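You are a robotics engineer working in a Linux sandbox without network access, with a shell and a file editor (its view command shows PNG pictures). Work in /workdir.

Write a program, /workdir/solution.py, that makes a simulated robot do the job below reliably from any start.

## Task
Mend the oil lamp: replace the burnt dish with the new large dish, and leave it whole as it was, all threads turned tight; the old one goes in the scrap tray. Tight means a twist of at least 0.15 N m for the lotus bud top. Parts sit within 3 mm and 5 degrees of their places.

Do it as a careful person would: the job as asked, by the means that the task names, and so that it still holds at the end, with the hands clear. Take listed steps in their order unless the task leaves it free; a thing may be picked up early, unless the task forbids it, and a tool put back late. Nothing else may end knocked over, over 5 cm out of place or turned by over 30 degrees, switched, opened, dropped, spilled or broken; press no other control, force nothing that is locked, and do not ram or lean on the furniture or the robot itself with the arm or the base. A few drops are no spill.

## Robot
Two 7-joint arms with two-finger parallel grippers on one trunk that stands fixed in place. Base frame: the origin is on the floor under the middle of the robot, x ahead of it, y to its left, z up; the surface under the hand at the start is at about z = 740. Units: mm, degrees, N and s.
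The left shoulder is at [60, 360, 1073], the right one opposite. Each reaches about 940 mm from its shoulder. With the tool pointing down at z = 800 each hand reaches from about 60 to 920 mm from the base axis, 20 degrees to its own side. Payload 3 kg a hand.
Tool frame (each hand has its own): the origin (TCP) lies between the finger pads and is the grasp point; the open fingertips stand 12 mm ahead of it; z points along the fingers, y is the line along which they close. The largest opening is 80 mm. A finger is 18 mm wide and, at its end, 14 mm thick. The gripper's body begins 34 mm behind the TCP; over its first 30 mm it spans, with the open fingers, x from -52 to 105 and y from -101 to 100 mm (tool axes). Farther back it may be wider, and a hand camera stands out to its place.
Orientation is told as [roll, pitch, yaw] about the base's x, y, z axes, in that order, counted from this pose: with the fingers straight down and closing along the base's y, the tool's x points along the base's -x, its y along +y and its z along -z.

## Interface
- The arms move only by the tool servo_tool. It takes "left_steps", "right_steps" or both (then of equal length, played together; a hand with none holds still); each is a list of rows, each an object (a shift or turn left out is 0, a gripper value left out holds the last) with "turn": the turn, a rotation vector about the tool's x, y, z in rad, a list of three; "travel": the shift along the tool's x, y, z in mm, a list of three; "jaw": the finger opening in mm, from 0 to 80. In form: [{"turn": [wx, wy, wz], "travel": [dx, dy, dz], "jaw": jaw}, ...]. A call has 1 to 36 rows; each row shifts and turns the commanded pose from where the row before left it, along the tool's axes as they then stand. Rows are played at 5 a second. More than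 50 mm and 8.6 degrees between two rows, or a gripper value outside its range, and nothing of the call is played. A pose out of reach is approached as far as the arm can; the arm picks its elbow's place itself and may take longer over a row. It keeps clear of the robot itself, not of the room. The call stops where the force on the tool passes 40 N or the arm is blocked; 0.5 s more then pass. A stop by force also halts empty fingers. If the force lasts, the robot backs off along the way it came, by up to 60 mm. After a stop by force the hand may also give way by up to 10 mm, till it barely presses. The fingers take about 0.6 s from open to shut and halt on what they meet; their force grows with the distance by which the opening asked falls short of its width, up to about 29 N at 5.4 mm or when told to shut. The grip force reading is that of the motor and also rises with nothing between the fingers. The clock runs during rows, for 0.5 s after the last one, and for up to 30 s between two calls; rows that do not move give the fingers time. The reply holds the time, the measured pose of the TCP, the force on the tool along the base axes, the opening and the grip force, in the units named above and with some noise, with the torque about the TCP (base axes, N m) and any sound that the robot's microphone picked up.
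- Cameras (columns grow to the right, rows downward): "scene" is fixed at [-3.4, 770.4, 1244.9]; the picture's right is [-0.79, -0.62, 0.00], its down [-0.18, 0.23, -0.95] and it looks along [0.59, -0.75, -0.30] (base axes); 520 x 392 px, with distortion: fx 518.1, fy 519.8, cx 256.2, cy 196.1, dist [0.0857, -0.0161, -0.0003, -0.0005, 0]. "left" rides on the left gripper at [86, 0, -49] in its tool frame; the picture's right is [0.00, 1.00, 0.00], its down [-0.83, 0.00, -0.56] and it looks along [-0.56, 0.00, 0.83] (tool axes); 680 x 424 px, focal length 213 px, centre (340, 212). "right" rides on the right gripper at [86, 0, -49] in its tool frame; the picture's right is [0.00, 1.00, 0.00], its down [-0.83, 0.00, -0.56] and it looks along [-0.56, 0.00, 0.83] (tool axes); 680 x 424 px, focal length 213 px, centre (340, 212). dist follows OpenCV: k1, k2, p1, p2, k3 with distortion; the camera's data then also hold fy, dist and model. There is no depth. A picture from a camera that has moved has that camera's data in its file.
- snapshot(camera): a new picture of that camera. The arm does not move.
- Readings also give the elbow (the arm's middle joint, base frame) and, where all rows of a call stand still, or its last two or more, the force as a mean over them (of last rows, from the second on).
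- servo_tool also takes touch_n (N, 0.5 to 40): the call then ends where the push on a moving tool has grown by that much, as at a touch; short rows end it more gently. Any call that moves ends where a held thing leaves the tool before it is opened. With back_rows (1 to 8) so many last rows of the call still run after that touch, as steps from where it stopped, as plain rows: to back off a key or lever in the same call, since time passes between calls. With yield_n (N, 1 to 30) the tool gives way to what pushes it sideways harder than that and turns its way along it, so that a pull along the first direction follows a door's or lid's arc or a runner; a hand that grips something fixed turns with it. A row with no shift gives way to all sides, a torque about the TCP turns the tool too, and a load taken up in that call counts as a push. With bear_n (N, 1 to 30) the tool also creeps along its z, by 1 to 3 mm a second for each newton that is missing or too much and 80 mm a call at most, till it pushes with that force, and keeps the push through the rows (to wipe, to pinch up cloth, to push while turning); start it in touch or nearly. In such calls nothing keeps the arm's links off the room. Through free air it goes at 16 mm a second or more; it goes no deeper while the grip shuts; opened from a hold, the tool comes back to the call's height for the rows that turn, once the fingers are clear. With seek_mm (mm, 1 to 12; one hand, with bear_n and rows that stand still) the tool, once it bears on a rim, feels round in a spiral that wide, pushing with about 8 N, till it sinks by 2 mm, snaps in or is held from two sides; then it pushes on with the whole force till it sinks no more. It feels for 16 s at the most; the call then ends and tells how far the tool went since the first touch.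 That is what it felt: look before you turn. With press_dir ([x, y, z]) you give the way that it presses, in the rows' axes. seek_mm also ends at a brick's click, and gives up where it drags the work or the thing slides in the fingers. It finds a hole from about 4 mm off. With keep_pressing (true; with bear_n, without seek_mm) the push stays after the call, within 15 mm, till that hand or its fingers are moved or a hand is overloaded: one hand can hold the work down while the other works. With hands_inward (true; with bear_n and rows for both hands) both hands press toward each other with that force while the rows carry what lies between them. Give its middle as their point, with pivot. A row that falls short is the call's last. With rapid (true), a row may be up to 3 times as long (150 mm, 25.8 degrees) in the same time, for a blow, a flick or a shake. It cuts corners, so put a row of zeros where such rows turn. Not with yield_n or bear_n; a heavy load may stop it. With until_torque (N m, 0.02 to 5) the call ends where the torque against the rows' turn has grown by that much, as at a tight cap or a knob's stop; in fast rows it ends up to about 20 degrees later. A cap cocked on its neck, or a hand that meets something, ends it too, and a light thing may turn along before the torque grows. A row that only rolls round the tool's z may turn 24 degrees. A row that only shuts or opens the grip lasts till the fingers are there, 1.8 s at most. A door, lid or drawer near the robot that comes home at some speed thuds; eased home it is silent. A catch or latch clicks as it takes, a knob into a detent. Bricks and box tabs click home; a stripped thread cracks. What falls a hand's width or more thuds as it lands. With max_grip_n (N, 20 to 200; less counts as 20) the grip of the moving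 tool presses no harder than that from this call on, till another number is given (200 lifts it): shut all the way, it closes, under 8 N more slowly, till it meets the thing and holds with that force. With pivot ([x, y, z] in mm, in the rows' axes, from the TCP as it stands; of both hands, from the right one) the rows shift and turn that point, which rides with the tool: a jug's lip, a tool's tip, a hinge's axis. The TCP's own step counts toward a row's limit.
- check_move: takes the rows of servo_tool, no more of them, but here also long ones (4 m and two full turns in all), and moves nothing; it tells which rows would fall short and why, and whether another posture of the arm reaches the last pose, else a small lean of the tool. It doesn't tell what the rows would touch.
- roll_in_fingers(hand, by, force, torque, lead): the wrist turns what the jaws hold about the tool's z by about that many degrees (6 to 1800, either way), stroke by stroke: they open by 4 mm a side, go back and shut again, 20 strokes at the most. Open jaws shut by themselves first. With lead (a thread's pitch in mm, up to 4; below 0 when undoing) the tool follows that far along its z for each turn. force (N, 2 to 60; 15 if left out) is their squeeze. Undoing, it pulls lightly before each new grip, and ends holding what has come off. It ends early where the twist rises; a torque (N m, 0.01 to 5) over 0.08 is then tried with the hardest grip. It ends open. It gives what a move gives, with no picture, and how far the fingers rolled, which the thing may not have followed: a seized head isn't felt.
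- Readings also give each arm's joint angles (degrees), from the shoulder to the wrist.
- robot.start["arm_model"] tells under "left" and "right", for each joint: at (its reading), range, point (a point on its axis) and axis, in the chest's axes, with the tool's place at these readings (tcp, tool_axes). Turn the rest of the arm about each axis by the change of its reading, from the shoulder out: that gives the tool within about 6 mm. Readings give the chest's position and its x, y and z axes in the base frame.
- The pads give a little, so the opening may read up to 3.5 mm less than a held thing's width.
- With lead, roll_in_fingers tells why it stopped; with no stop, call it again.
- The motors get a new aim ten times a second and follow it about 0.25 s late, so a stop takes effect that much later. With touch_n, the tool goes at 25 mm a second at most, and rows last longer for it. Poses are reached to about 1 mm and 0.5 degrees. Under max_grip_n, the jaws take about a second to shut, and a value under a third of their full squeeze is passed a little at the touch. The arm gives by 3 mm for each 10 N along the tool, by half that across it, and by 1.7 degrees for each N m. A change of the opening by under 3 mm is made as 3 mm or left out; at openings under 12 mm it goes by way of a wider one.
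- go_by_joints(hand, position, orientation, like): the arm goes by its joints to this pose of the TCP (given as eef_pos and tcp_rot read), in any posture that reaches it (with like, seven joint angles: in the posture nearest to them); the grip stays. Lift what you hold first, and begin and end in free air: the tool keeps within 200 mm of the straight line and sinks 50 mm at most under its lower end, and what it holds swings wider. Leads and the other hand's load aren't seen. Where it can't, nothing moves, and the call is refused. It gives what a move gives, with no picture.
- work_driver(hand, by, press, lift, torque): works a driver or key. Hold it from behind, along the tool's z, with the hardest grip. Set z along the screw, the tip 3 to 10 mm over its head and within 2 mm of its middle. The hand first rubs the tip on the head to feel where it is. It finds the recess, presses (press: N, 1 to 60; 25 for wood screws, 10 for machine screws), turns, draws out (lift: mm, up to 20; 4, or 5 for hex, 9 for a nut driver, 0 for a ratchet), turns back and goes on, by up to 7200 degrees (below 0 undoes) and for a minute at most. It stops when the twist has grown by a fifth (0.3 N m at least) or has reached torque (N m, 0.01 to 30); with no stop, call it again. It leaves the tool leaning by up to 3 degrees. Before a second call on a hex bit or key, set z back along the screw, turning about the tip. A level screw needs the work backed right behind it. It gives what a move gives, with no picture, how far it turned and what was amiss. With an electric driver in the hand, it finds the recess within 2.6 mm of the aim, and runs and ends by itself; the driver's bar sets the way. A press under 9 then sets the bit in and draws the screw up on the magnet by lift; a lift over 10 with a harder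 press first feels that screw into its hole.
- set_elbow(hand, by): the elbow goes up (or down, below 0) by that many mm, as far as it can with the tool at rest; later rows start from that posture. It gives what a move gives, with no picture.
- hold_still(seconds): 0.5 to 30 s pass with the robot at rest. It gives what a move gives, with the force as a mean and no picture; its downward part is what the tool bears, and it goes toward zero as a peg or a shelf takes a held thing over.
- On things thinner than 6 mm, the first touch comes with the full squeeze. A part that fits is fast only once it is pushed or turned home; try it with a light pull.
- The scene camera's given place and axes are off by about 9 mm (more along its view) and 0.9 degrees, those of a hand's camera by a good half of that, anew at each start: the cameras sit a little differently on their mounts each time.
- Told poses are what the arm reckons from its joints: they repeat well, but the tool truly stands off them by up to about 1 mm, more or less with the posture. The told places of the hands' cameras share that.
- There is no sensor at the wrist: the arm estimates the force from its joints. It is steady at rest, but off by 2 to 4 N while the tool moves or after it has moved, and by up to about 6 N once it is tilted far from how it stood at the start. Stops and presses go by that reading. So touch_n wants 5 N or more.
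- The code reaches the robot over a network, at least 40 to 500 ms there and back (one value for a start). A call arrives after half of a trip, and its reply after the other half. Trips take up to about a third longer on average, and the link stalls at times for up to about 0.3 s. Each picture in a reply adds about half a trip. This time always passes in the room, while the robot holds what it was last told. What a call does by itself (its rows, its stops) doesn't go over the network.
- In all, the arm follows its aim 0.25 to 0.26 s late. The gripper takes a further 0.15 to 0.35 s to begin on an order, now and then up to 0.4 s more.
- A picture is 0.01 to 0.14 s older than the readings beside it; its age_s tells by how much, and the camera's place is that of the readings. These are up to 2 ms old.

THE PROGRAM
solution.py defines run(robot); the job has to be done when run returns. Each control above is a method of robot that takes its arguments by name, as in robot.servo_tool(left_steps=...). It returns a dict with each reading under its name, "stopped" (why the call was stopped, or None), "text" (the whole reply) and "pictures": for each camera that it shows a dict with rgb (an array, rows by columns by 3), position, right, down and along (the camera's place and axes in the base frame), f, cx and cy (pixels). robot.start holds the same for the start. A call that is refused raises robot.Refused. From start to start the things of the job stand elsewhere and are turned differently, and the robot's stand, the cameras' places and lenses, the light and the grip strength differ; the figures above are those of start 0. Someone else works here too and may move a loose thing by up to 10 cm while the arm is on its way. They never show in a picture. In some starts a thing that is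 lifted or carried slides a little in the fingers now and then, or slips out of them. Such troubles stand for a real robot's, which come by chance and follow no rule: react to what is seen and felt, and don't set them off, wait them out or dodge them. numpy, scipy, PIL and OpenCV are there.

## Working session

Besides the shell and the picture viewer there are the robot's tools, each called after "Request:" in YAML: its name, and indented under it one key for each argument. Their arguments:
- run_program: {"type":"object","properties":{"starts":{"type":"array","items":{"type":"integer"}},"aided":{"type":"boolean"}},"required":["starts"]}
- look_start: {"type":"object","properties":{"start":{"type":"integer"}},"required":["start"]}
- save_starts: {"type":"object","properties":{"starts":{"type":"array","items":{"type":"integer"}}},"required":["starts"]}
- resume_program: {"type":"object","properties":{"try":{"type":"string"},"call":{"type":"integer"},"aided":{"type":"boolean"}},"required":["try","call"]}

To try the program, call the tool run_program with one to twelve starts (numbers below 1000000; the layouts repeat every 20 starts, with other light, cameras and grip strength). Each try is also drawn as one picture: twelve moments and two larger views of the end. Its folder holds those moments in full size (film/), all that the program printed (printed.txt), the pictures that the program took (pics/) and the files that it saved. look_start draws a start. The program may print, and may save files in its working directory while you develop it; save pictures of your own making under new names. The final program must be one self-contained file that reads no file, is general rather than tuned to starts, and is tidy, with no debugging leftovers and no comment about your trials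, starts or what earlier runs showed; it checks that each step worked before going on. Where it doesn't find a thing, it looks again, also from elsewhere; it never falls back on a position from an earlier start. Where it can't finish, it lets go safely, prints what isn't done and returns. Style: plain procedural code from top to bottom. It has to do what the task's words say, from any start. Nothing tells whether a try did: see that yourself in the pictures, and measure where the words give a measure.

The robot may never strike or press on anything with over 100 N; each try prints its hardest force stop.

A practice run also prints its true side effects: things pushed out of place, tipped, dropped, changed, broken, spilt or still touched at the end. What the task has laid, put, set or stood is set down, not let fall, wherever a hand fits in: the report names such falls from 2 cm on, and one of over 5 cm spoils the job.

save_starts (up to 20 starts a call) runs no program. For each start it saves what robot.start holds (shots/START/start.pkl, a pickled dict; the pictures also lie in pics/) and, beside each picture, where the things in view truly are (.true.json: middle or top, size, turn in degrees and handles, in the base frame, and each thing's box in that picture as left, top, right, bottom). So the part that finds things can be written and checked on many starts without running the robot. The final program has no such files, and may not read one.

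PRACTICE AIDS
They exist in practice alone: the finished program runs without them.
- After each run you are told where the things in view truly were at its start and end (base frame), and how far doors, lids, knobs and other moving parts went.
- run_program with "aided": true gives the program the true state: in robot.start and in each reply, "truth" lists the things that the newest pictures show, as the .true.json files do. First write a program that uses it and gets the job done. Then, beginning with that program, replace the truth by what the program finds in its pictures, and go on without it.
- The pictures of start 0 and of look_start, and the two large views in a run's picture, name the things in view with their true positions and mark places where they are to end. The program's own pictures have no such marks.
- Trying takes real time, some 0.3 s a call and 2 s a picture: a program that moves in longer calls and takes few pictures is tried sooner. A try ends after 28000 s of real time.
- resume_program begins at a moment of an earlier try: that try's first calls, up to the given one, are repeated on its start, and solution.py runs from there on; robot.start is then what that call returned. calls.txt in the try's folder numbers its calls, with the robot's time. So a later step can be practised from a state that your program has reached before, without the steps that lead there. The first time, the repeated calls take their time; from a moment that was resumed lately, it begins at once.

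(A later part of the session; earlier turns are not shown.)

```bash
cd /workdir; ls; wc -l src/*.py; cat src/b_arm.py
```

```text
__pycache__
build.sh
cal1.pkl
cal1.py
cal2.py
cams.py
data.py
dev.py
dev2.py
dev3.py
ds1.py
e1.py
e10.py
e11.py
e12.py
e2.py
e3.py
e4.py
e5.py
e6.py
e7.py
e8.py
e9.py
ed.py
exp1.py
fa.py
fa2.py
fa3.py
final.py
g.py
h1.py
kin.py
lg.py
lg2.py
lgm.py
lib0.py
lib1.py
lp.py
m2.sh
mock.py
mont.py
pics
rep.sh
replay.py
runs
sheet.py
shots
solution.py
src
src_014
src_016
src_017
src_021
src_022
start0
survey.py
t1.py
t2.py
t3.py
t4.py
t5.py
t6.py
t7.py
t8.py
t9.py
v1.py
v2.py
v3.py
v4.py
view
w1.py
w2.py
w3.py
w4.py
w5.py
w6.py
w7.py
w8.py
  436 src/a_vision.py
  222 src/b_arm.py
  587 src/c_job.py
   95 src/z_dev.py
 1340 total


# ---------------------------------------------------------------- moving the hand

def tilted(azimuth, lean):
    """Tool axes with the fingers leaning toward the azimuth and the camera on top."""
    return spin(azimuth) @ Rot.from_euler("y", -lean, degrees=True).as_matrix() @ np.diag([1.0, -1.0, -1.0])


def lean_of(axes, up=UP):
    """The hand's lean against this axis; below 0 the camera is on the low side."""
    return math.degrees(math.atan2(axes[:, 0] @ up, -axes[:, 2] @ up))


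def outward(place):
    return math.degrees(math.atan2(place[1] - SHOULDER[1], place[0] - SHOULDER[0]))


def bearing(pose):
    """The hand's azimuth counted from the line out of the shoulder; the wrist cannot wind past its ends."""
    return (yaw_of(pose[1]) + 180 - outward(pose[0]) + 10) % 360 - 10


def raised(pose, height):
    return at(pose[0], height), pose[1]


def measured(side="left"):
    turn = Rot.from_euler("xyz", ARM["now"][side + "_tcp_rot"], degrees=True).as_matrix()
    return np.array(ARM["now"][side + "_eef_pos"], float), turn @ np.diag([-1.0, 1.0, -1.0])


def gap():
    return ARM["now"]["left_finger_gap"]


def holds():
    """Whether the fingers press on something thicker than the rod."""
    return gap() > 12 and ARM["now"]["left_grasp_force"] > 8


def servo(rows, **options):
    ARM["now"] = ARM["robot"].servo_tool(left_steps=rows, **options)
    return ARM["now"]["stopped"]


def path(start, ends, pace, turn=8):
    """Poses along straight lines through the ends, at most pace mm and turn degrees apart."""
    poses = []
    for a, b in zip([start] + ends, ends):
        swing = bearing(b) + outward(b[0]) - bearing(a) - outward(a[0])
        rest = Rot.from_matrix(a[1].T @ spin(-swing) @ b[1]).as_rotvec()
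        count = math.ceil(max(np.linalg.norm(b[0] - a[0]) / pace, math.hypot(swing, math.degrees(np.linalg.norm(rest))) / turn) - 1e-3)
        poses += [(a[0] + t * (b[0] - a[0]), spin(t * swing) @ a[1] @ Rot.from_rotvec(t * rest).as_matrix())
                  for t in np.linspace(0, 1, count + 1)[1:]]
    return poses


def rows_through(start, poses):
    return [{"travel": (a[1].T @ (b[0] - a[0])).tolist(), "turn": Rot.from_matrix(a[1].T @ b[1]).as_rotvec().tolist()}
            for a, b in zip([start] + poses, poses)]


def move(ends, pace=45, jaw=None, loaded=False):
    """Sets the jaws, then goes through the poses. Rows count from the commanded pose, kept in ARM["aim"]."""
    rows = [] if jaw is None else [{"jaw": jaw}]
    rows += rows_through(ARM["aim"], path(ARM["aim"], ends, pace)) + [{}]
    for first in range(0, len(rows), 36):
        stopped = servo(rows[first:first + 36])
        if stopped:
            ARM["aim"] = measured()
            raise Mishap(stopped)
    (place, axes), (true_place, true_axes) = ends[-1], measured()
    if np.linalg.norm(true_place - place) > 6:
        ARM["aim"] = true_place, true_axes
        raise Mishap("the hand fell short")
    trust = 0 if loaded else 0.25
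    ARM["aim"] = place + trust * (true_place - place), axes @ Rot.from_rotvec(trust * Rot.from_matrix(axes.T @ true_axes).as_rotvec()).as_matrix()


def feel(height, force=5):
    """Goes straight up or down to this height. Tells whether a touch ended the move."""
    end = raised(ARM["aim"], height)
    stopped = servo(rows_through(ARM["aim"], path(ARM["aim"], [end], 15)) or [{}], touch_n=force)
    ARM["aim"] = end if not stopped else raised(end, measured()[0][2]) if "row's line" in stopped else measured()
    return bool(stopped)


def roll_to(goal, jaw=None, place=None, **options):
    """Sets the jaws, steps to the place and rolls the upright hand to this bearing. Returns its clockwise turn."""
    before = bearing(ARM["aim"])
    count = math.ceil(abs(before - goal) / 23.5)
    start = ARM["aim"] if place is None else (place, tilted(yaw_of(ARM["aim"][1]) + 180, 0))
    rows = ([] if jaw is None else [{"jaw": jaw}]) + rows_through(ARM["aim"], path(ARM["aim"], [start], 13))
    rows += [{"turn": [0, 0, math.radians(before - goal) / count]} for _ in range(count)]
    ARM["aim"] = measured() if servo(rows + [{}], **options) else (start[0], spin(goal - before) @ start[1])
    return before - bearing(ARM["aim"])


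def travel_height():
    return TRAVEL_HEIGHT + (25 if "top" in ON_ROD else 0)


def route(start, end):
    """Up, across and down. The leaning hand comes upright on the way to get past the shoulder's side."""
    height = max(travel_height(), end[0][2])
    legs = [raised(start, max(height, start[0][2])), raised(end, height), end]
    if min(bearing(start), bearing(end)) < 200 and max(abs(lean_of(start[1])), abs(lean_of(end[1]))) > 10 and height < 1100:
        sides = [(at(pose[0], height + 60), tilted(outward(pose[0]) + np.clip(bearing(pose), 20, 270), 0)) for pose in (start, end)]
        legs[1:1] = sides if abs(bearing(start) - bearing(end)) > 20 else []
    return legs


def travel(end, jaw=None):
    move(route(ARM["aim"], end), jaw=jaw)


def unwind():
    """Takes the arm back to its first posture if the shoulder has wound far from it."""
    if abs(ARM["now"]["left_joint angles"][2]) > 60:
        move([raised(ARM["aim"], 1080)])
        start = ARM["robot"].start
        ARM["now"] = ARM["robot"].go_by_joints(hand="left", position=start["left_eef_pos"], orientation=start["left_tcp_rot"],
                                               like=start["left_joint angles"])
        ARM["aim"] = measured()


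def look():
    return make_view(ARM["robot"].snapshot(camera="left")["pictures"]["left"], gap())


# ---------------------------------------------------------------- choosing poses

def hand_points():
    boxes = [(-9, 9, 34, -12, 12), (-12, 12, 52, -36, -22), (-18, 18, 101, -55, -36), (-31, 31, 101, -100, -55),
             (-52, -31, 42, -80, -44), (77, 111, 25, -84, -50), (32, 83, 12, -100, -74), (-50, 50, 50, -260, -100),
             (-70, 70, 70, -400, -260)]
    points = []
    for x0, x1, y, z0, z1 in boxes:
        sides = [np.linspace(low, high, math.ceil((high - low) / 14) + 1) for low, high in ((x0, x1), (-y, y), (z0, z1))]
        points += [p for p in itertools.product(*sides) if p[0] in (x0, x1) or abs(p[1]) == y or p[2] in (z0, z1)]
    return np.array([(x, y, z) for x, y, z in points if z < -12 or abs(y) > 18])


HAND = hand_points()


def obstacle_heights(ignore):
    """The heights of all but one thing: as they are, with a close margin and with a wide one."""
    heights = MAP["wall"].copy()
    for name, pose in THINGS.items():
        middle = middle_of(name, pose)
        local = (GRID - middle[:2]) @ spin(yaw_of(pose[1]))[:2, :2]
        for part, lift in stack_of(name) if name != ignore else []:
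            if part == "tray":
                layers = [(np.abs(np.abs(local).max(axis=2) - 82) < 3, HEIGHT[part])]
            elif tilt_of(pose[1]) > 20:
                layers = [(apart(GRID, middle) < max(RADIUS[part], HEIGHT[part] / 2), middle[2] - pose[0][2] + RADIUS[part] + 6)]
            else:
                layers = [(apart(GRID, middle) < max(r, 6), z) for z, r in SHAPES[part][1]]
                layers.append((apart(GRID, middle) < RADIUS[part], PLATE * (part in DISHES)))
            for inside, height in layers:
                heights[inside] = np.maximum(heights[inside], pose[0][2] + lift + height)
    return [cv2.dilate(heights, disc(margin)) for margin in (0, 6, 22)]


def forearm_room(pose):
    """How far the lower end of the forearm stays from the lamp's tip, with the elbow up."""
    along, tip = pose[1][:, 2], THINGS["lamp"][0] + (ROD_END + 29 * ("top" in ON_ROD)) * UP
    hub = pose[0] - 207 * along
    back = UP - max((apart(hub, SHOULDER) - 350) / 330, 0.15) * spin(outward(hub))[:, 0]
    back -= along * (along @ back)
    knuckles = hub + np.array([88 * back, 88 * back + 85 * np.cross(back, along)]) / np.linalg.norm(back)
    return np.hypot(apart(knuckles, tip), np.maximum(knuckles[:, 2] - tip[2], 0)).min() - 55


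def is_like(pose, other):
    return np.linalg.norm(pose[0] - other[0]) < 40 and np.trace(pose[1].T @ other[1]) > 2.75


def strain(pose):
    """How awkward a pose is for the arm; about 0 at ease."""
    side, lean = bearing(pose), min(lean_of(pose[1]), 2 * lean_of(pose[1]))
    reach = np.linalg.norm(pose[0][:2] - 180 * pose[1][:2, 2] - SHOULDER)
    backward = -pose[1][:, 2] @ spin(outward(pose[0]))[:, 0]
    room = forearm_room(pose)
    return (abs(side - 250 - 0.6 * lean) / 40 + max(side - 280 - lean, 30 - side, 0) / 2 + 100 * max(backward - 0.35, 0)
            + 20 * max(-backward - 0.3, 0) + max(reach - 735, 0) / 12 + max(400 - reach, 0) / 15
            + max(75 - room, 0) / 8 + 99 * (room < 15))


def standoff(pose):
    """Where the camera sees the goal past the part in the hand."""
    back = 235 * pose[1][:, 2]
    return at(pose[0] - back, travel_height()), pose[1]


def choose(options, ignore, peek=False):
    """The best of the (cost, pose) options that keeps the hand off the things and lies within reach."""
    exact, close, wide = obstacle_heights(ignore)
    strains = [max(strain(pose), strain(standoff(pose)) if peek else 0) for _, pose in options]
    options = [(cost + effort, pose) for (cost, pose), effort in zip(options, strains) if effort < 18]
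    rated = []
    for cost, pose in sorted(options, key=lambda option: option[0])[:1500]:
        points = pose[0] + HAND @ pose[1].T
        body = points[HAND[:, 2] < -12]
        body = np.vstack([body, body + standoff(pose)[0] - pose[0]]) if peek else body
        if (points[:, 2] > np.maximum(cells(exact, points), TABLE - 1)).all() and (body[:, 2] > cells(close, body)).all():
            cost += np.clip(np.max(cells(wide, points) - points[:, 2]) / 8, 0, 3)
            rated.append((cost + 4 * sum(is_like(pose, failed) for failed in ARM["failed"]), pose))
    for _ in range(12):
        if not rated:
            break
        pose = min(rated, key=lambda option: option[0])[1]
        legs = route(ARM["aim"], standoff(pose)) + [raised(pose, TRAVEL_HEIGHT), pose] if peek else route(ARM["aim"], pose)
        reply = ARM["robot"].check_move(left_steps=rows_through(ARM["aim"], path(ARM["aim"], legs, 250, 45)) or [{}])
        if "row" not in str(reply.get("left hand would fall short")):
            ARM["chosen"] = pose
            return pose
        rated = [(cost + 2 * (np.trace(other[1].T @ pose[1]) > 2.8), other) for cost, other in rated
                 if np.linalg.norm(other[0] - pose[0]) > 40 or np.trace(other[1].T @ pose[1]) < 2.96]
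    return None
```

```bash
cd /workdir; cat src/c_job.py
```

```text
# ---------------------------------------------------------------- finding things

def past_held(view):
    if not ARM["held"]:
        return view
    return masked(view, [pixels for _, _, pixels in outlines(view, ARM["held"], *held_pose(view["tool"]))], 5)


def views_round(place):
    """Gathers views, first from three sides of the place and then from all along the table."""
    views = []
    sides = [place[:2] + offset for offset in ((0, 190), (-130, 20), (130, 20))]
    for spot in sides + [(600, -60), (430, -60), (430, 200), (680, 200), (560, 440)]:
        angle, reach = outward(spot), np.clip(apart(np.array(spot), SHOULDER), 360, 720)
        travel((at(SHOULDER, 1040) + reach * spin(angle)[:, 0], tilted(angle + 275, 30)))
        views.append(past_held(look()))
        yield views


def look_around(name):
    """Looks for a thing that is not where it was."""
    for views in views_round(THINGS[name][0] if name in THINGS else at((520, 0), TABLE)):
        if locate(name, views):
            return
    raise Stuck(f"the {name} is nowhere to be seen")


def has_stayed(name, view, slack):
    """Looks the thing up again; tells whether it is within slack mm of where it was, and tipped as it was."""
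    before = THINGS[name]
    if name in STRAYS:
        STRAYS[name].append(view)
        pose, score = best_rest(name, STRAYS[name], [at(middle_of(name, before), floor_of(name))])
        THINGS[name] = pose if score > SURE else before
    elif not locate(name, [view]):
        look_around(name)
        return False
    turned = abs(before[1][:, 2] @ THINGS[name][1][:, 2]) < 0.9
    return np.linalg.norm(middle_of(name, THINGS[name]) - middle_of(name, before)) < slack and not turned


def survey():
    """Parks the right hand, calibrates the camera, maps the table and finds the things of the job."""
    start, pictures = measured("right"), [ARM["now"]["pictures"]["left"]]
    (place, axes), (camera, camera_axes) = measured(), told_camera(pictures[0])
    EYE["mount"] = axes.T @ (camera - place), axes.T @ camera_axes
    poses = [(start[0] + t * ((330, -500, 1180) - start[0]), start[1]) for t in np.linspace(0, 1, 17)[1:]]
    ARM["now"] = ARM["robot"].servo_tool(right_steps=rows_through(start, poses))
    for y, azimuth, lean in ((330, 180, 0), (300, 225, 20), (300, 270, 40), (-40, 270, 40), (100, 300, 40)):
        travel((np.array([520.0, y, 1130]), tilted(azimuth, lean)), jaw=None if gap() > 75 else 80)
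        pictures.append(ARM["robot"].snapshot(camera="left")["pictures"]["left"])
    calibrate(pictures)
    views = [make_view(picture, 80) for picture in pictures]
    map_table(views)
    ON_ROD.update({name: lift for name, lift in SEATS.items() if name != "large"})
    for name in ("lamp", "tray", "large"):
        if not locate(name, views):
            look_around(name)


def refine_camera():
    """Rolls the hand round the top: the lamp seems to circle by what is left of the camera's error."""
    places, frames = [], []
    for side in (252, 132, 12):
        roll_to(side)
        if not has_stayed("lamp", look(), 5):
            raise Mishap("the lamp has moved")
        places.append(THINGS["lamp"][0])
        frames.append(measured()[1])
    middle = np.mean(places, axis=0)
    error = np.mean([axes.T @ (place - middle) for place, axes in zip(places, frames)], axis=0)
    EYE.update(shift=EYE["shift"] - EYE["mount"][1].T @ error, refined=True)
    THINGS["lamp"] = middle, THINGS["lamp"][1]


def bowl_spots():
    dishes = [dish for dish in DISHES if dish in ON_ROD or dish in THINGS]
    return [pose_of(dish)[0] + PLATE * UP + radius * spin(angle)[:, 0]
            for dish in dishes for radius in range(26, int(RADIUS[dish]) - 15, 14) for angle in range(0, 360, 30)]


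def misses_at(name, place):
    return sum(part == name and np.linalg.norm(spot - place) < 20 for part, spot in ARM["missed"])


def find_fallen(name):
    """Looks for a lost part on the rod, on the table and in the dishes. One on the rod is taken again, to be sure."""
    under, lift = list(ON_ROD.items())[-1]
    seat = THINGS["lamp"][0] + seat_of(name) * UP, THINGS["lamp"][1]
    may_sit = lift + HEIGHT[under] == SEATS[name] and apart(LOST[name], seat[0]) < 80
    for views in views_round(LOST[name]):
        if len(views) not in (3, 5, 8):
            continue
        guesses = [(seat, max(ranked_fits(name, views, [seat], [], (2,))[0][1], SEEN + 0.01))] if may_sit else []
        guesses.append(best_rest(name, views, likely_spots(name, views)))
        if name in RESTS and max(map(score_of, guesses)) < SURE:
            guesses.append(best_rest(name, views, bowl_spots()))
        pose, score = max(((pose, score - 0.12 * misses_at(name, middle_of(name, pose))) for pose, score in guesses if pose),
                          key=score_of, default=(None, 0))
        if score > SURE:
            break
    if score < SEEN:
        raise Stuck(f"the {name} is nowhere to be seen")
    del LOST[name]
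    if pose is seat:
        ON_ROD[name] = seat_of(name)
        take(name)
    else:
        THINGS[name], STRAYS[name] = pose, views


# ---------------------------------------------------------------- taking and laying down

def held_pose(tool):
    offset, turn = ARM["hold"]
    return tool[0] + tool[1] @ offset, tool[1] @ turn


def note_hold(tool, pose):
    ARM["hold"] = tool[1].T @ (pose[0] - tool[0]), tool[1].T @ pose[1]


def laying(name, turn):
    """How to lay down a part with these axes in the tool's frame: the hand's lean, and how far that is from standing."""
    leans = np.arange(-26, 49)
    upward = np.sin(np.radians(leans)) * turn[0, 2] - np.cos(np.radians(leans)) * turn[2, 2]
    tilts = np.degrees(np.arccos(np.clip(np.abs(upward) if name in ("bead", "spool") else upward, -1, 1)))
    costs = np.min([np.abs(tilts - rest) + 0.27 * rest for rest in RESTS.get(name, [0])], axis=0)
    return leans[costs.argmin()], costs.min()


def tool_for(place, yaw):
    """The tool pose that lays the held part down at this place and yaw."""
    name, (offset, turn) = ARM["held"], ARM["hold"]
    axes = tilted(yaw, laying(name, turn)[0]) if ARM["askew"] else spin(yaw) @ turn.T
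    return over(TABLE, place - lowest_point(name, axes @ turn) * UP - axes @ offset, axes)


def over(floor, place, axes):
    """The tool pose, raised if its fingertips would meet the floor."""
    return at(place, max(place[2], floor + 1 + 12 * abs(axes[2, 2]) + 9 * abs(axes[2, 0]))), axes


def stands(name):
    return tilt_of(pose_of(name)[1]) < 20


def grip_place(name):
    place, axes = pose_of(name)
    return place + (GRIPS[name][0] if stands(name) else HEIGHT[name] / 2) * axes[:, 2]


def floor_of(name):
    place, axes = pose_of(name)
    return place[2] + lowest_point(name, axes)


def grip_pose(name, axes):
    return over(floor_of(name), grip_place(name), axes)


def grip_options(name):
    """The ways to take a part, with their cost. A fallen part is best taken so that the hand can stand it up."""
    place, axes = pose_of(name)
    usual = GRIPS[name][2]
    if stands(name):
        turns = [(15 * (lean != usual), tilted(outward(place) + side, lean))
                 for lean in ([usual] if name in ON_ROD else LEANS) for side in range(30, 325, 7)]
    else:
        heading = math.degrees(math.atan2(axes[1, 2], axes[0, 2]))
        turns = [tilted(heading + side, lean) for side in range(0, 360, 10) for lean in LEANS]
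        turns = [(laying(name, turn.T @ axes)[1], abs(turn[:, 1] @ axes[:, 2]), turn) for turn in turns]
        turns = [(0.7 * cost + 10 * skew, turn) for cost, skew, turn in turns]
    return [(cost, grip_pose(name, turn)) for cost, turn in turns]


def reach_for(name):
    """Brings the open fingers round the part, looking again on the way in case it was moved."""
    thing = "lamp" if name in ON_ROD else name
    for _ in range(5):
        grip = choose(grip_options(name), thing)
        if grip is None:
            STRAYS.setdefault(name, [])
            raise Mishap(f"the hand has no room to take the {name}")
        axes = grip[1]
        hover = raised(grip, travel_height() if apart(grip[0], THINGS["lamp"][0]) < 110 else grip[0][2] + 65)
        travel(hover, jaw=GRIPS[name][1] + 14 + 14 * abs(axes[:, 1] @ pose_of(name)[1][:, 2]))
        if not has_stayed(thing, look(), 6):
            continue
        grip = grip_pose(name, axes)
        move([raised(grip, hover[0][2] - 10), raised(grip, grip[0][2] + 35)], 13)
        if feel(grip[0][2], 12):
            ARM["missed"].append((name, grip[0]))
            raise Mishap(f"the fingers meet something on their way to the {name}")
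        if has_stayed(thing, look(), 4):
            if np.linalg.norm(grip_pose(name, axes)[0] - measured()[0]) > 1.2:
                move([grip_pose(name, axes)])
            return
    raise Mishap(f"the {name} does not stay where it is seen")


def close_on(name, **options):
    opening = gap()
    servo([{"jaw": 0}], **options)
    if holds() and (name not in ON_ROD or abs(gap() - GRIPS[name][1]) < 4):
        return
    ARM["missed"].append((name, ARM["aim"][0]))
    if not holds():
        lose(name, pose_of(name)[0])
    servo([{"jaw": opening}])
    raise Mishap(f"the fingers missed the {name}")


def forget(name):
    for places in (ON_ROD, THINGS, STRAYS):
        places.pop(name, None)


def lose(name, place):
    forget(name)
    LOST[name], ARM["held"] = place, None


def take(name):
    """Grips the part and lifts it off the rod, or holds it where it lies."""
    reach_for(name)
    on_rod = name in ON_ROD
    if name == "top" and on_rod:
        pose = unscrew()
    else:
        close_on(name)
        pose = pose_of(name)
    tool = measured()
    across = tool[1][:, 1]
    note_hold(tool, (pose[0] - across * (across @ (middle_of(name, pose) - tool[0])), pose[1]))
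    in_bowl = not on_rod and floor_of(name) > TABLE + TRAY_FLOOR + 1
    ARM.update(held=name, askew=in_bowl or not stands(name) or abs(gap() - GRIPS[name][1]) > 4)
    forget(name)
    if on_rod:
        move([raised(ARM["aim"], TRAVEL_HEIGHT + 5)], 20)


def check_hold(view):
    """Makes sure that the part is still held, and follows it if it has slid. Tells whether it has."""
    name, tool = ARM["held"], view["tool"]
    if not holds():
        raise Mishap(f"the {name} slipped out")
    if ARM["askew"]:
        return False
    before = held_pose(tool)
    x, y, z = tool[1].T
    spins = [np.r_[0, 0, 0, before[1][:, 2]]] if SHAPES[name][2] else []
    swing = 2 * np.r_[np.cross(np.radians(y), before[0] - tool[0]), y]
    slides = [np.r_[way, 0, 0, 0] for way in ([x, z] if spins else [z if lean_of(tool[1]) < 20 else 0.5 * x + 0.87 * z])]
    found = fit([view], name, before, np.array(slides + spins))
    swung = fit([view], name, before, np.array(slides + spins + [swing]))
    pose, score = swung if swung[1] > found[1] + 0.12 and name != "bead" else found
    slid = score > SURE and (np.linalg.norm(pose[0] - before[0]) > (4.5 if spins else 3) or tilt_of(before[1].T @ pose[1]) > 6)
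    if score > SURE:
        note_hold(tool, pose if slid else (before[0], before[1] @ spin(yaw_of(before[1].T @ pose[1]))))
    ARM["askew"] = slid and laying(name, ARM["hold"][1])[1] > 3
    return slid


def open_after_slip():
    """Opens the fingers. If they have shut on the rod and may have lifted the lamp, it is set down first."""
    if gap() > 3:
        feel(ARM["aim"][0][2] - 30)
    servo([{"jaw": 40}])


def let_go():
    move([raised(ARM["aim"], ARM["aim"][0][2] + 1)], loaded=True)
    servo([{"jaw": gap() + 12}])
    ARM["held"] = None


def free_spots(name):
    """Places on bare wood for the part, with their cost: near the lamp, but out of the way of later steps."""
    spots = GRID[::5, ::5].reshape(-1, 2)
    radius = RADIUS[name]
    spots = spots[(cells(MAP["room"], spots) > radius + 15) & (cells(MAP["inside"], spots) > radius + 45)]
    cost = apart(spots, THINGS["lamp"][0]) / 80
    for other, (place, _) in THINGS.items():
        space = apart(spots, place) - radius - RADIUS[other] * (1.4 if other == "tray" else 1)
        wanted = 130 if other == "large" else 70 if other in ("lamp", "tray") else 60
        cost += np.clip(wanted - space, 0, None) / 15 + 99 * (space < 45)
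    return [(cost[i], at(spots[i], TABLE)) for i in np.argsort(cost)[:120] if cost[i] < 50]


def is_bare(view, place, radius):
    """Looks whether the wood is still bare round this place, and strikes it off the map if not."""
    near = apart(GRID, place) < radius + 12
    other = from_above([dict(view, other=view["colours"].max(axis=2, keepdims=True).repeat(2, axis=2))], "other", TABLE)
    if (other[near][:, 0] > 0.5).mean() < 0.12:
        return True
    MAP["room"][apart(GRID, place) < 50] = 0
    return False


def goal_options(name, goal):
    if goal == "rod":
        place, axes = THINGS["lamp"]
        yaws = yaw_of(axes) + np.arange(0, 360, 72 if SHAPES[name][2] else 8)
        return [(0, tool_for(place + seat_of(name) * UP, yaw)) for yaw in yaws]
    if goal == "tray":
        return [(0, tool_for(THINGS["tray"][0] + TRAY_FLOOR * UP, yaw)) for yaw in range(0, 360, 8)]
    height, _, lean = GRIPS[name]
    spots = [(cost + strain((spot + height * UP, tilted(outward(spot) + 270, lean))) / 2, spot) for cost, spot in free_spots(name)]
    return [(cost, tool_for(spot, yaw)) for cost, spot in spots for yaw in range(0, 360, 20)]


def carry_to(name, goal):
    """Carries the part to a view of its goal. Returns the tool pose that puts it there."""
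    thing = {"rod": "lamp", "tray": "tray"}.get(goal)
    for attempt in range(6):
        tool = choose(goal_options(name, goal), "lamp" if goal == "rod" else None, peek=goal != "table")
        if tool is None:
            break
        place, axes = held_pose(tool)
        place[2] += lowest_point(name, axes)
        travel(standoff(tool) if thing else raised(tool, tool[0][2] + 60))
        view, known = look(), THINGS.get(thing)
        slid = check_hold(view)
        if not (has_stayed(thing, past_held(view), 3 if goal == "rod" else 6) if thing else is_bare(past_held(view), place, RADIUS[name])):
            continue
        if thing:
            THINGS[thing] = known
        if ARM["askew"] and not slid:
            return tool_for(place, yaw_of(tool[1]) + 180)
        if not slid or attempt > 1 and not ARM["askew"]:
            return tool_for(place, yaw_of(axes))
    ARM["askew"] = True
    raise Mishap(f"the hand finds no way to bring the {name} to the {goal}")


def set_down(name, goal):
    """Lowers the part to the table or the tray till it stands, lets go, and looks that it does."""
    tool = carry_to(name, goal)
    place, axes = held_pose(tool)
    move([raised(tool, ARM["aim"][0][2]), raised(tool, tool[0][2] + 40)])
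    if not feel(TABLE) or not holds():
        raise Mishap(f"nothing bears the {name}")
    if measured()[0][2] > tool[0][2] + 14:
        MAP["room"][apart(GRID, place) < 60] = 0
        raise Mishap(f"something lies under the {name}")
    let_go()
    if ARM["askew"]:
        return lose(name, place)
    THINGS[name] = at(place, TABLE + TRAY_FLOOR * (goal == "tray")), spin(yaw_of(axes))
    move([raised(ARM["aim"], tool[0][2] + 65)], 25)
    has_stayed(name, look(), 5)


def lies_in_tray(name):
    return name in THINGS and in_tray(middle_of(name, THINGS[name]), RADIUS[name] - 16)


def held_for_rod(name):
    offset, turn = ARM["hold"]
    lean, height = lean_of(turn.T), -offset @ turn[:, 2]
    upright = name == "bead" or abs(lean - GRIPS[name][2]) < 7
    return upright and -3 < height - GRIPS[name][0] < 9 and not ARM["askew"]


def slide_onto_rod(name, tool):
    """Lowers the part over the rod, feeling for the hole wherever it catches, till it sits."""
    seat = tool[0][2]
    mouth = seat - seat_of(name) + ROD_END
    move([raised(tool, TRAVEL_HEIGHT), raised(tool, mouth + 9)], 30)
    force = 6
    for width in (2, 3, 4, 5, 0):
        if not feel(seat - 8, force) or not holds() or apart(measured()[0], tool[0]) > 6:
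            break
        if measured()[0][2] < seat + (2.5 if name == "top" else 8):
            return
        if measured()[0][2] < mouth - 8:
            force += 3
        elif width:
            servo([{}] * 3, bear_n=4, seek_mm=width, press_dir=(ARM["aim"][1].T @ -UP).tolist())
            ARM["aim"] = measured()
    ARM["askew"] = True
    raise Mishap(f"the {name} does not go down the rod")


def sits_right(name):
    """Looks whether a dish on the rod is turned as the old ones were."""
    tool = ARM["aim"]
    move([raised(tool, TRAVEL_HEIGHT), standoff(tool)], 30)
    lift = ON_ROD.pop(name)
    place, axes = THINGS["lamp"]
    pose, score = fit([look()], name, (place + lift * UP, axes), SLIDE_AND_SPIN)
    ON_ROD[name] = lift
    return score < SEEN or abs(yaw_of(axes.T @ pose[1])) < 3.5


def put_on_rod(name):
    """Puts the held part on the rod; one that is not held right for that is laid down to be taken anew."""
    tool = carry_to(name, "rod") if held_for_rod(name) else None
    if not held_for_rod(name):
        return set_down(name, "table")
    slide_onto_rod(name, tool)
    if name == "top":
        start_thread()
    else:
        let_go()
        ON_ROD[name] = seat_of(name)
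    if SHAPES[name][2] and not sits_right(name):
        take(name)


# ---------------------------------------------------------------- the thread

def centre_on_top(side):
    """Opens the hand, rolls it to this bearing and centres it on the top.

    The hand keeps its aim unless the lamp has clearly moved: following the camera's error would walk the lamp away.
    """
    roll_to(side, GRIPS["top"][1] + 10 if holds() else None, grip_place("top"))
    known = THINGS["lamp"][0]
    if not has_stayed("lamp", look(), 6):
        raise Mishap("the lamp has moved")
    if apart(THINGS["lamp"][0], known) < 2:
        THINGS["lamp"] = known, THINGS["lamp"][1]
    else:
        move([(grip_place("top"), ARM["aim"][1])], loaded=True)


def turn_top(side, press=0.0, **options):
    """Turns the gripped top to this bearing. Pressing down by so many mm keeps the foot from turning along."""
    ON_ROD["top"] -= roll_to(side, None, ARM["aim"][0] - press * UP, **options) / 360 * PITCH


def unscrew():
    """Turns the top off stroke by stroke, till a light pull lifts it. Returns its pose."""
    if not EYE.get("refined"):
        refine_camera()
    for _ in range(18):
        centre_on_top(12)
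        close_on("top")
        if ON_ROD["top"] <= SEATS["top"]:
            turn_top(72, 3)
            turn_top(275, -2)
        elif ON_ROD["top"] != seat_of("top"):
            turn_top(275)
        if ON_ROD["top"] == seat_of("top") or ON_ROD["top"] > seat_of("top") + 0.4 * PITCH:
            ON_ROD["top"], height = seat_of("top") - 0.1 * PITCH, ARM["aim"][0][2]
            base = at(measured()[0], TABLE + seat_of("top"))
            if not feel(height + 8, 6) and holds():
                return base + 8 * UP, np.eye(3)
            move([raised(ARM["aim"], height)], loaded=True)
    raise Stuck("the top does not come off its thread")


def start_thread():
    ARM["held"] = None
    ON_ROD["top"] = seat_of("top")
    turn_top(12, 2)


def twist_let_go():
    """The twist that the top bears, read as the change of torque when the fingers open."""
    held = ARM["robot"].hold_still(seconds=0.5)["left_wrist_torque"][2]
    servo([{"jaw": GRIPS["top"][1] + 10}])
    return held - ARM["robot"].hold_still(seconds=0.5)["left_wrist_torque"][2]


def screw_tight():
    """Runs the top down its thread, then turns it on in short steps as far as it goes.

    It goes no farther when the fingers slip or the foot turns along; both take more than the twist asked for.
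    """
    if np.linalg.norm(grip_place("top") - measured()[0]) > 8:
        reach_for("top")
    twists, foot = [], None
    for _ in range(45):
        to_go = (ON_ROD["top"] - SEATS["top"]) / PITCH * 360 + TIGHT / TWIST_PER_DEGREE
        step = min(to_go, 263) if not twists else 7 if len(twists) < 5 or max(twists[-2:]) > TIGHT / 2 else 20
        centre_on_top(275 if bearing(ARM["aim"]) - step < 11 else bearing(ARM["aim"]))
        dragged = len(twists) > 2 and yaw_of(THINGS["lamp"][1].T @ foot) > 2
        if dragged or len(twists) > 4 and np.median(twists[-5:]) > 0.75 * TIGHT:
            print(f"The top is tight; after the last steps it still bore up to {max(twists[-3:]):.2f} N m")
            ARM["tight"] = True
            return
        foot = foot if twists else THINGS["lamp"][1]
        close_on("top", max_grip_n=32)
        turn_top(bearing(ARM["aim"]) - step, 2.5)
        if twists or to_go < 264:
            twists.append(twist_let_go())
    raise Stuck("the top does not get tight")


# ---------------------------------------------------------------- the job

def next_step():
    """The part that has to move next and where to, or None when all are in their places.

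    A stray part comes first; the lamp is taken apart as far as the hand needs room for it.
    """
    stack, strays = list(ON_ROD), [name for name in STRAYS if name in THINGS]
    in_order = stack == WHOLE[:len(stack)]
    wanted = WHOLE[len(stack)] if in_order and stack != WHOLE else None
    if ARM["held"]:
        name = ARM["held"]
    elif strays or not in_order:
        name = next((name for name in strays if choose(grip_options(name), name)), stack[-1])
    else:
        name = wanted if lies_in_tray("burnt") else "burnt"
    if name == "stem":
        raise Stuck(f"the hand has no room to take the {strays[0]}")
    return name and (name, "tray" if name == "burnt" else "rod" if name == wanted and not strays else "table")


def last_look():
    """Looks that the lamp stands whole and that the burnt dish still lies in the tray."""
    for name in ("lamp", "tray"):
        place = THINGS[name][0]
        travel((at(place - 110 * spin(outward(place) + 275)[:, 0], 1010), tilted(outward(place) + 275, 30)))
        view = look()
        has_stayed(name, view, 5)
    has_stayed("burnt", view, 5)
    return lies_in_tray("burnt")


def mend():
    """Does step after step; after a mishap the next step follows from where the parts then are."""
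    mishaps = 0
    for _ in range(7 * PATIENCE):
        try:
            for name in list(LOST):
                find_fallen(name)
            unwind()
            step = next_step()
            if step and not ARM["held"]:
                take(step[0])
            elif step and step[1] == "rod":
                put_on_rod(step[0])
            elif step:
                set_down(*step)
            elif not ARM["tight"]:
                screw_tight()
            elif last_look():
                return
        except Mishap as mishap:
            print(f"Mishap: {mishap}")
            if ARM["held"] and not holds():
                lose(ARM["held"], held_pose(measured())[0])
                open_after_slip()
            else:
                ARM["failed"].append(ARM["chosen"])
            mishaps += 1
            if mishaps > PATIENCE:
                break
    raise Stuck("too much has gone wrong")


def withdraw():
    """Lays down what is still held and takes the hand clear."""
    try:
        if ARM["held"] and holds():
            set_down(ARM["held"], "table")
    except (Mishap, Stuck, ARM["robot"].Refused) as trouble:
        print(f"Letting go where the hand is: {trouble}")
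        if ARM["held"]:
            feel(TABLE)
    try:
        move([raised(ARM["aim"], 1080)], 30, jaw=45)
    except (Mishap, ARM["robot"].Refused) as trouble:
        print(f"The hand is not clear: {trouble}")


def run(robot):
    for state in (ARM, EYE, MAP, THINGS, ON_ROD, LOST, STRAYS):
        state.clear()
    ARM.update(robot=robot, now=robot.start, held=None, tight=False, missed=[], failed=[])
    ARM["aim"] = ARM["chosen"] = measured()
    try:
        survey()
        mend()
    except Exception as trouble:
        undone = [f"the {name} is not on the lamp" for name in WHOLE[3:] if name not in ON_ROD]
        undone += ["the top is not tight"] * (not ARM["tight"])
        undone += ["the burnt dish is not in the tray"] * (not lies_in_tray("burnt"))
        print(f"Stopped, as {trouble}. Not done: {', '.join(undone) or 'the last look'}.")
    withdraw()
```

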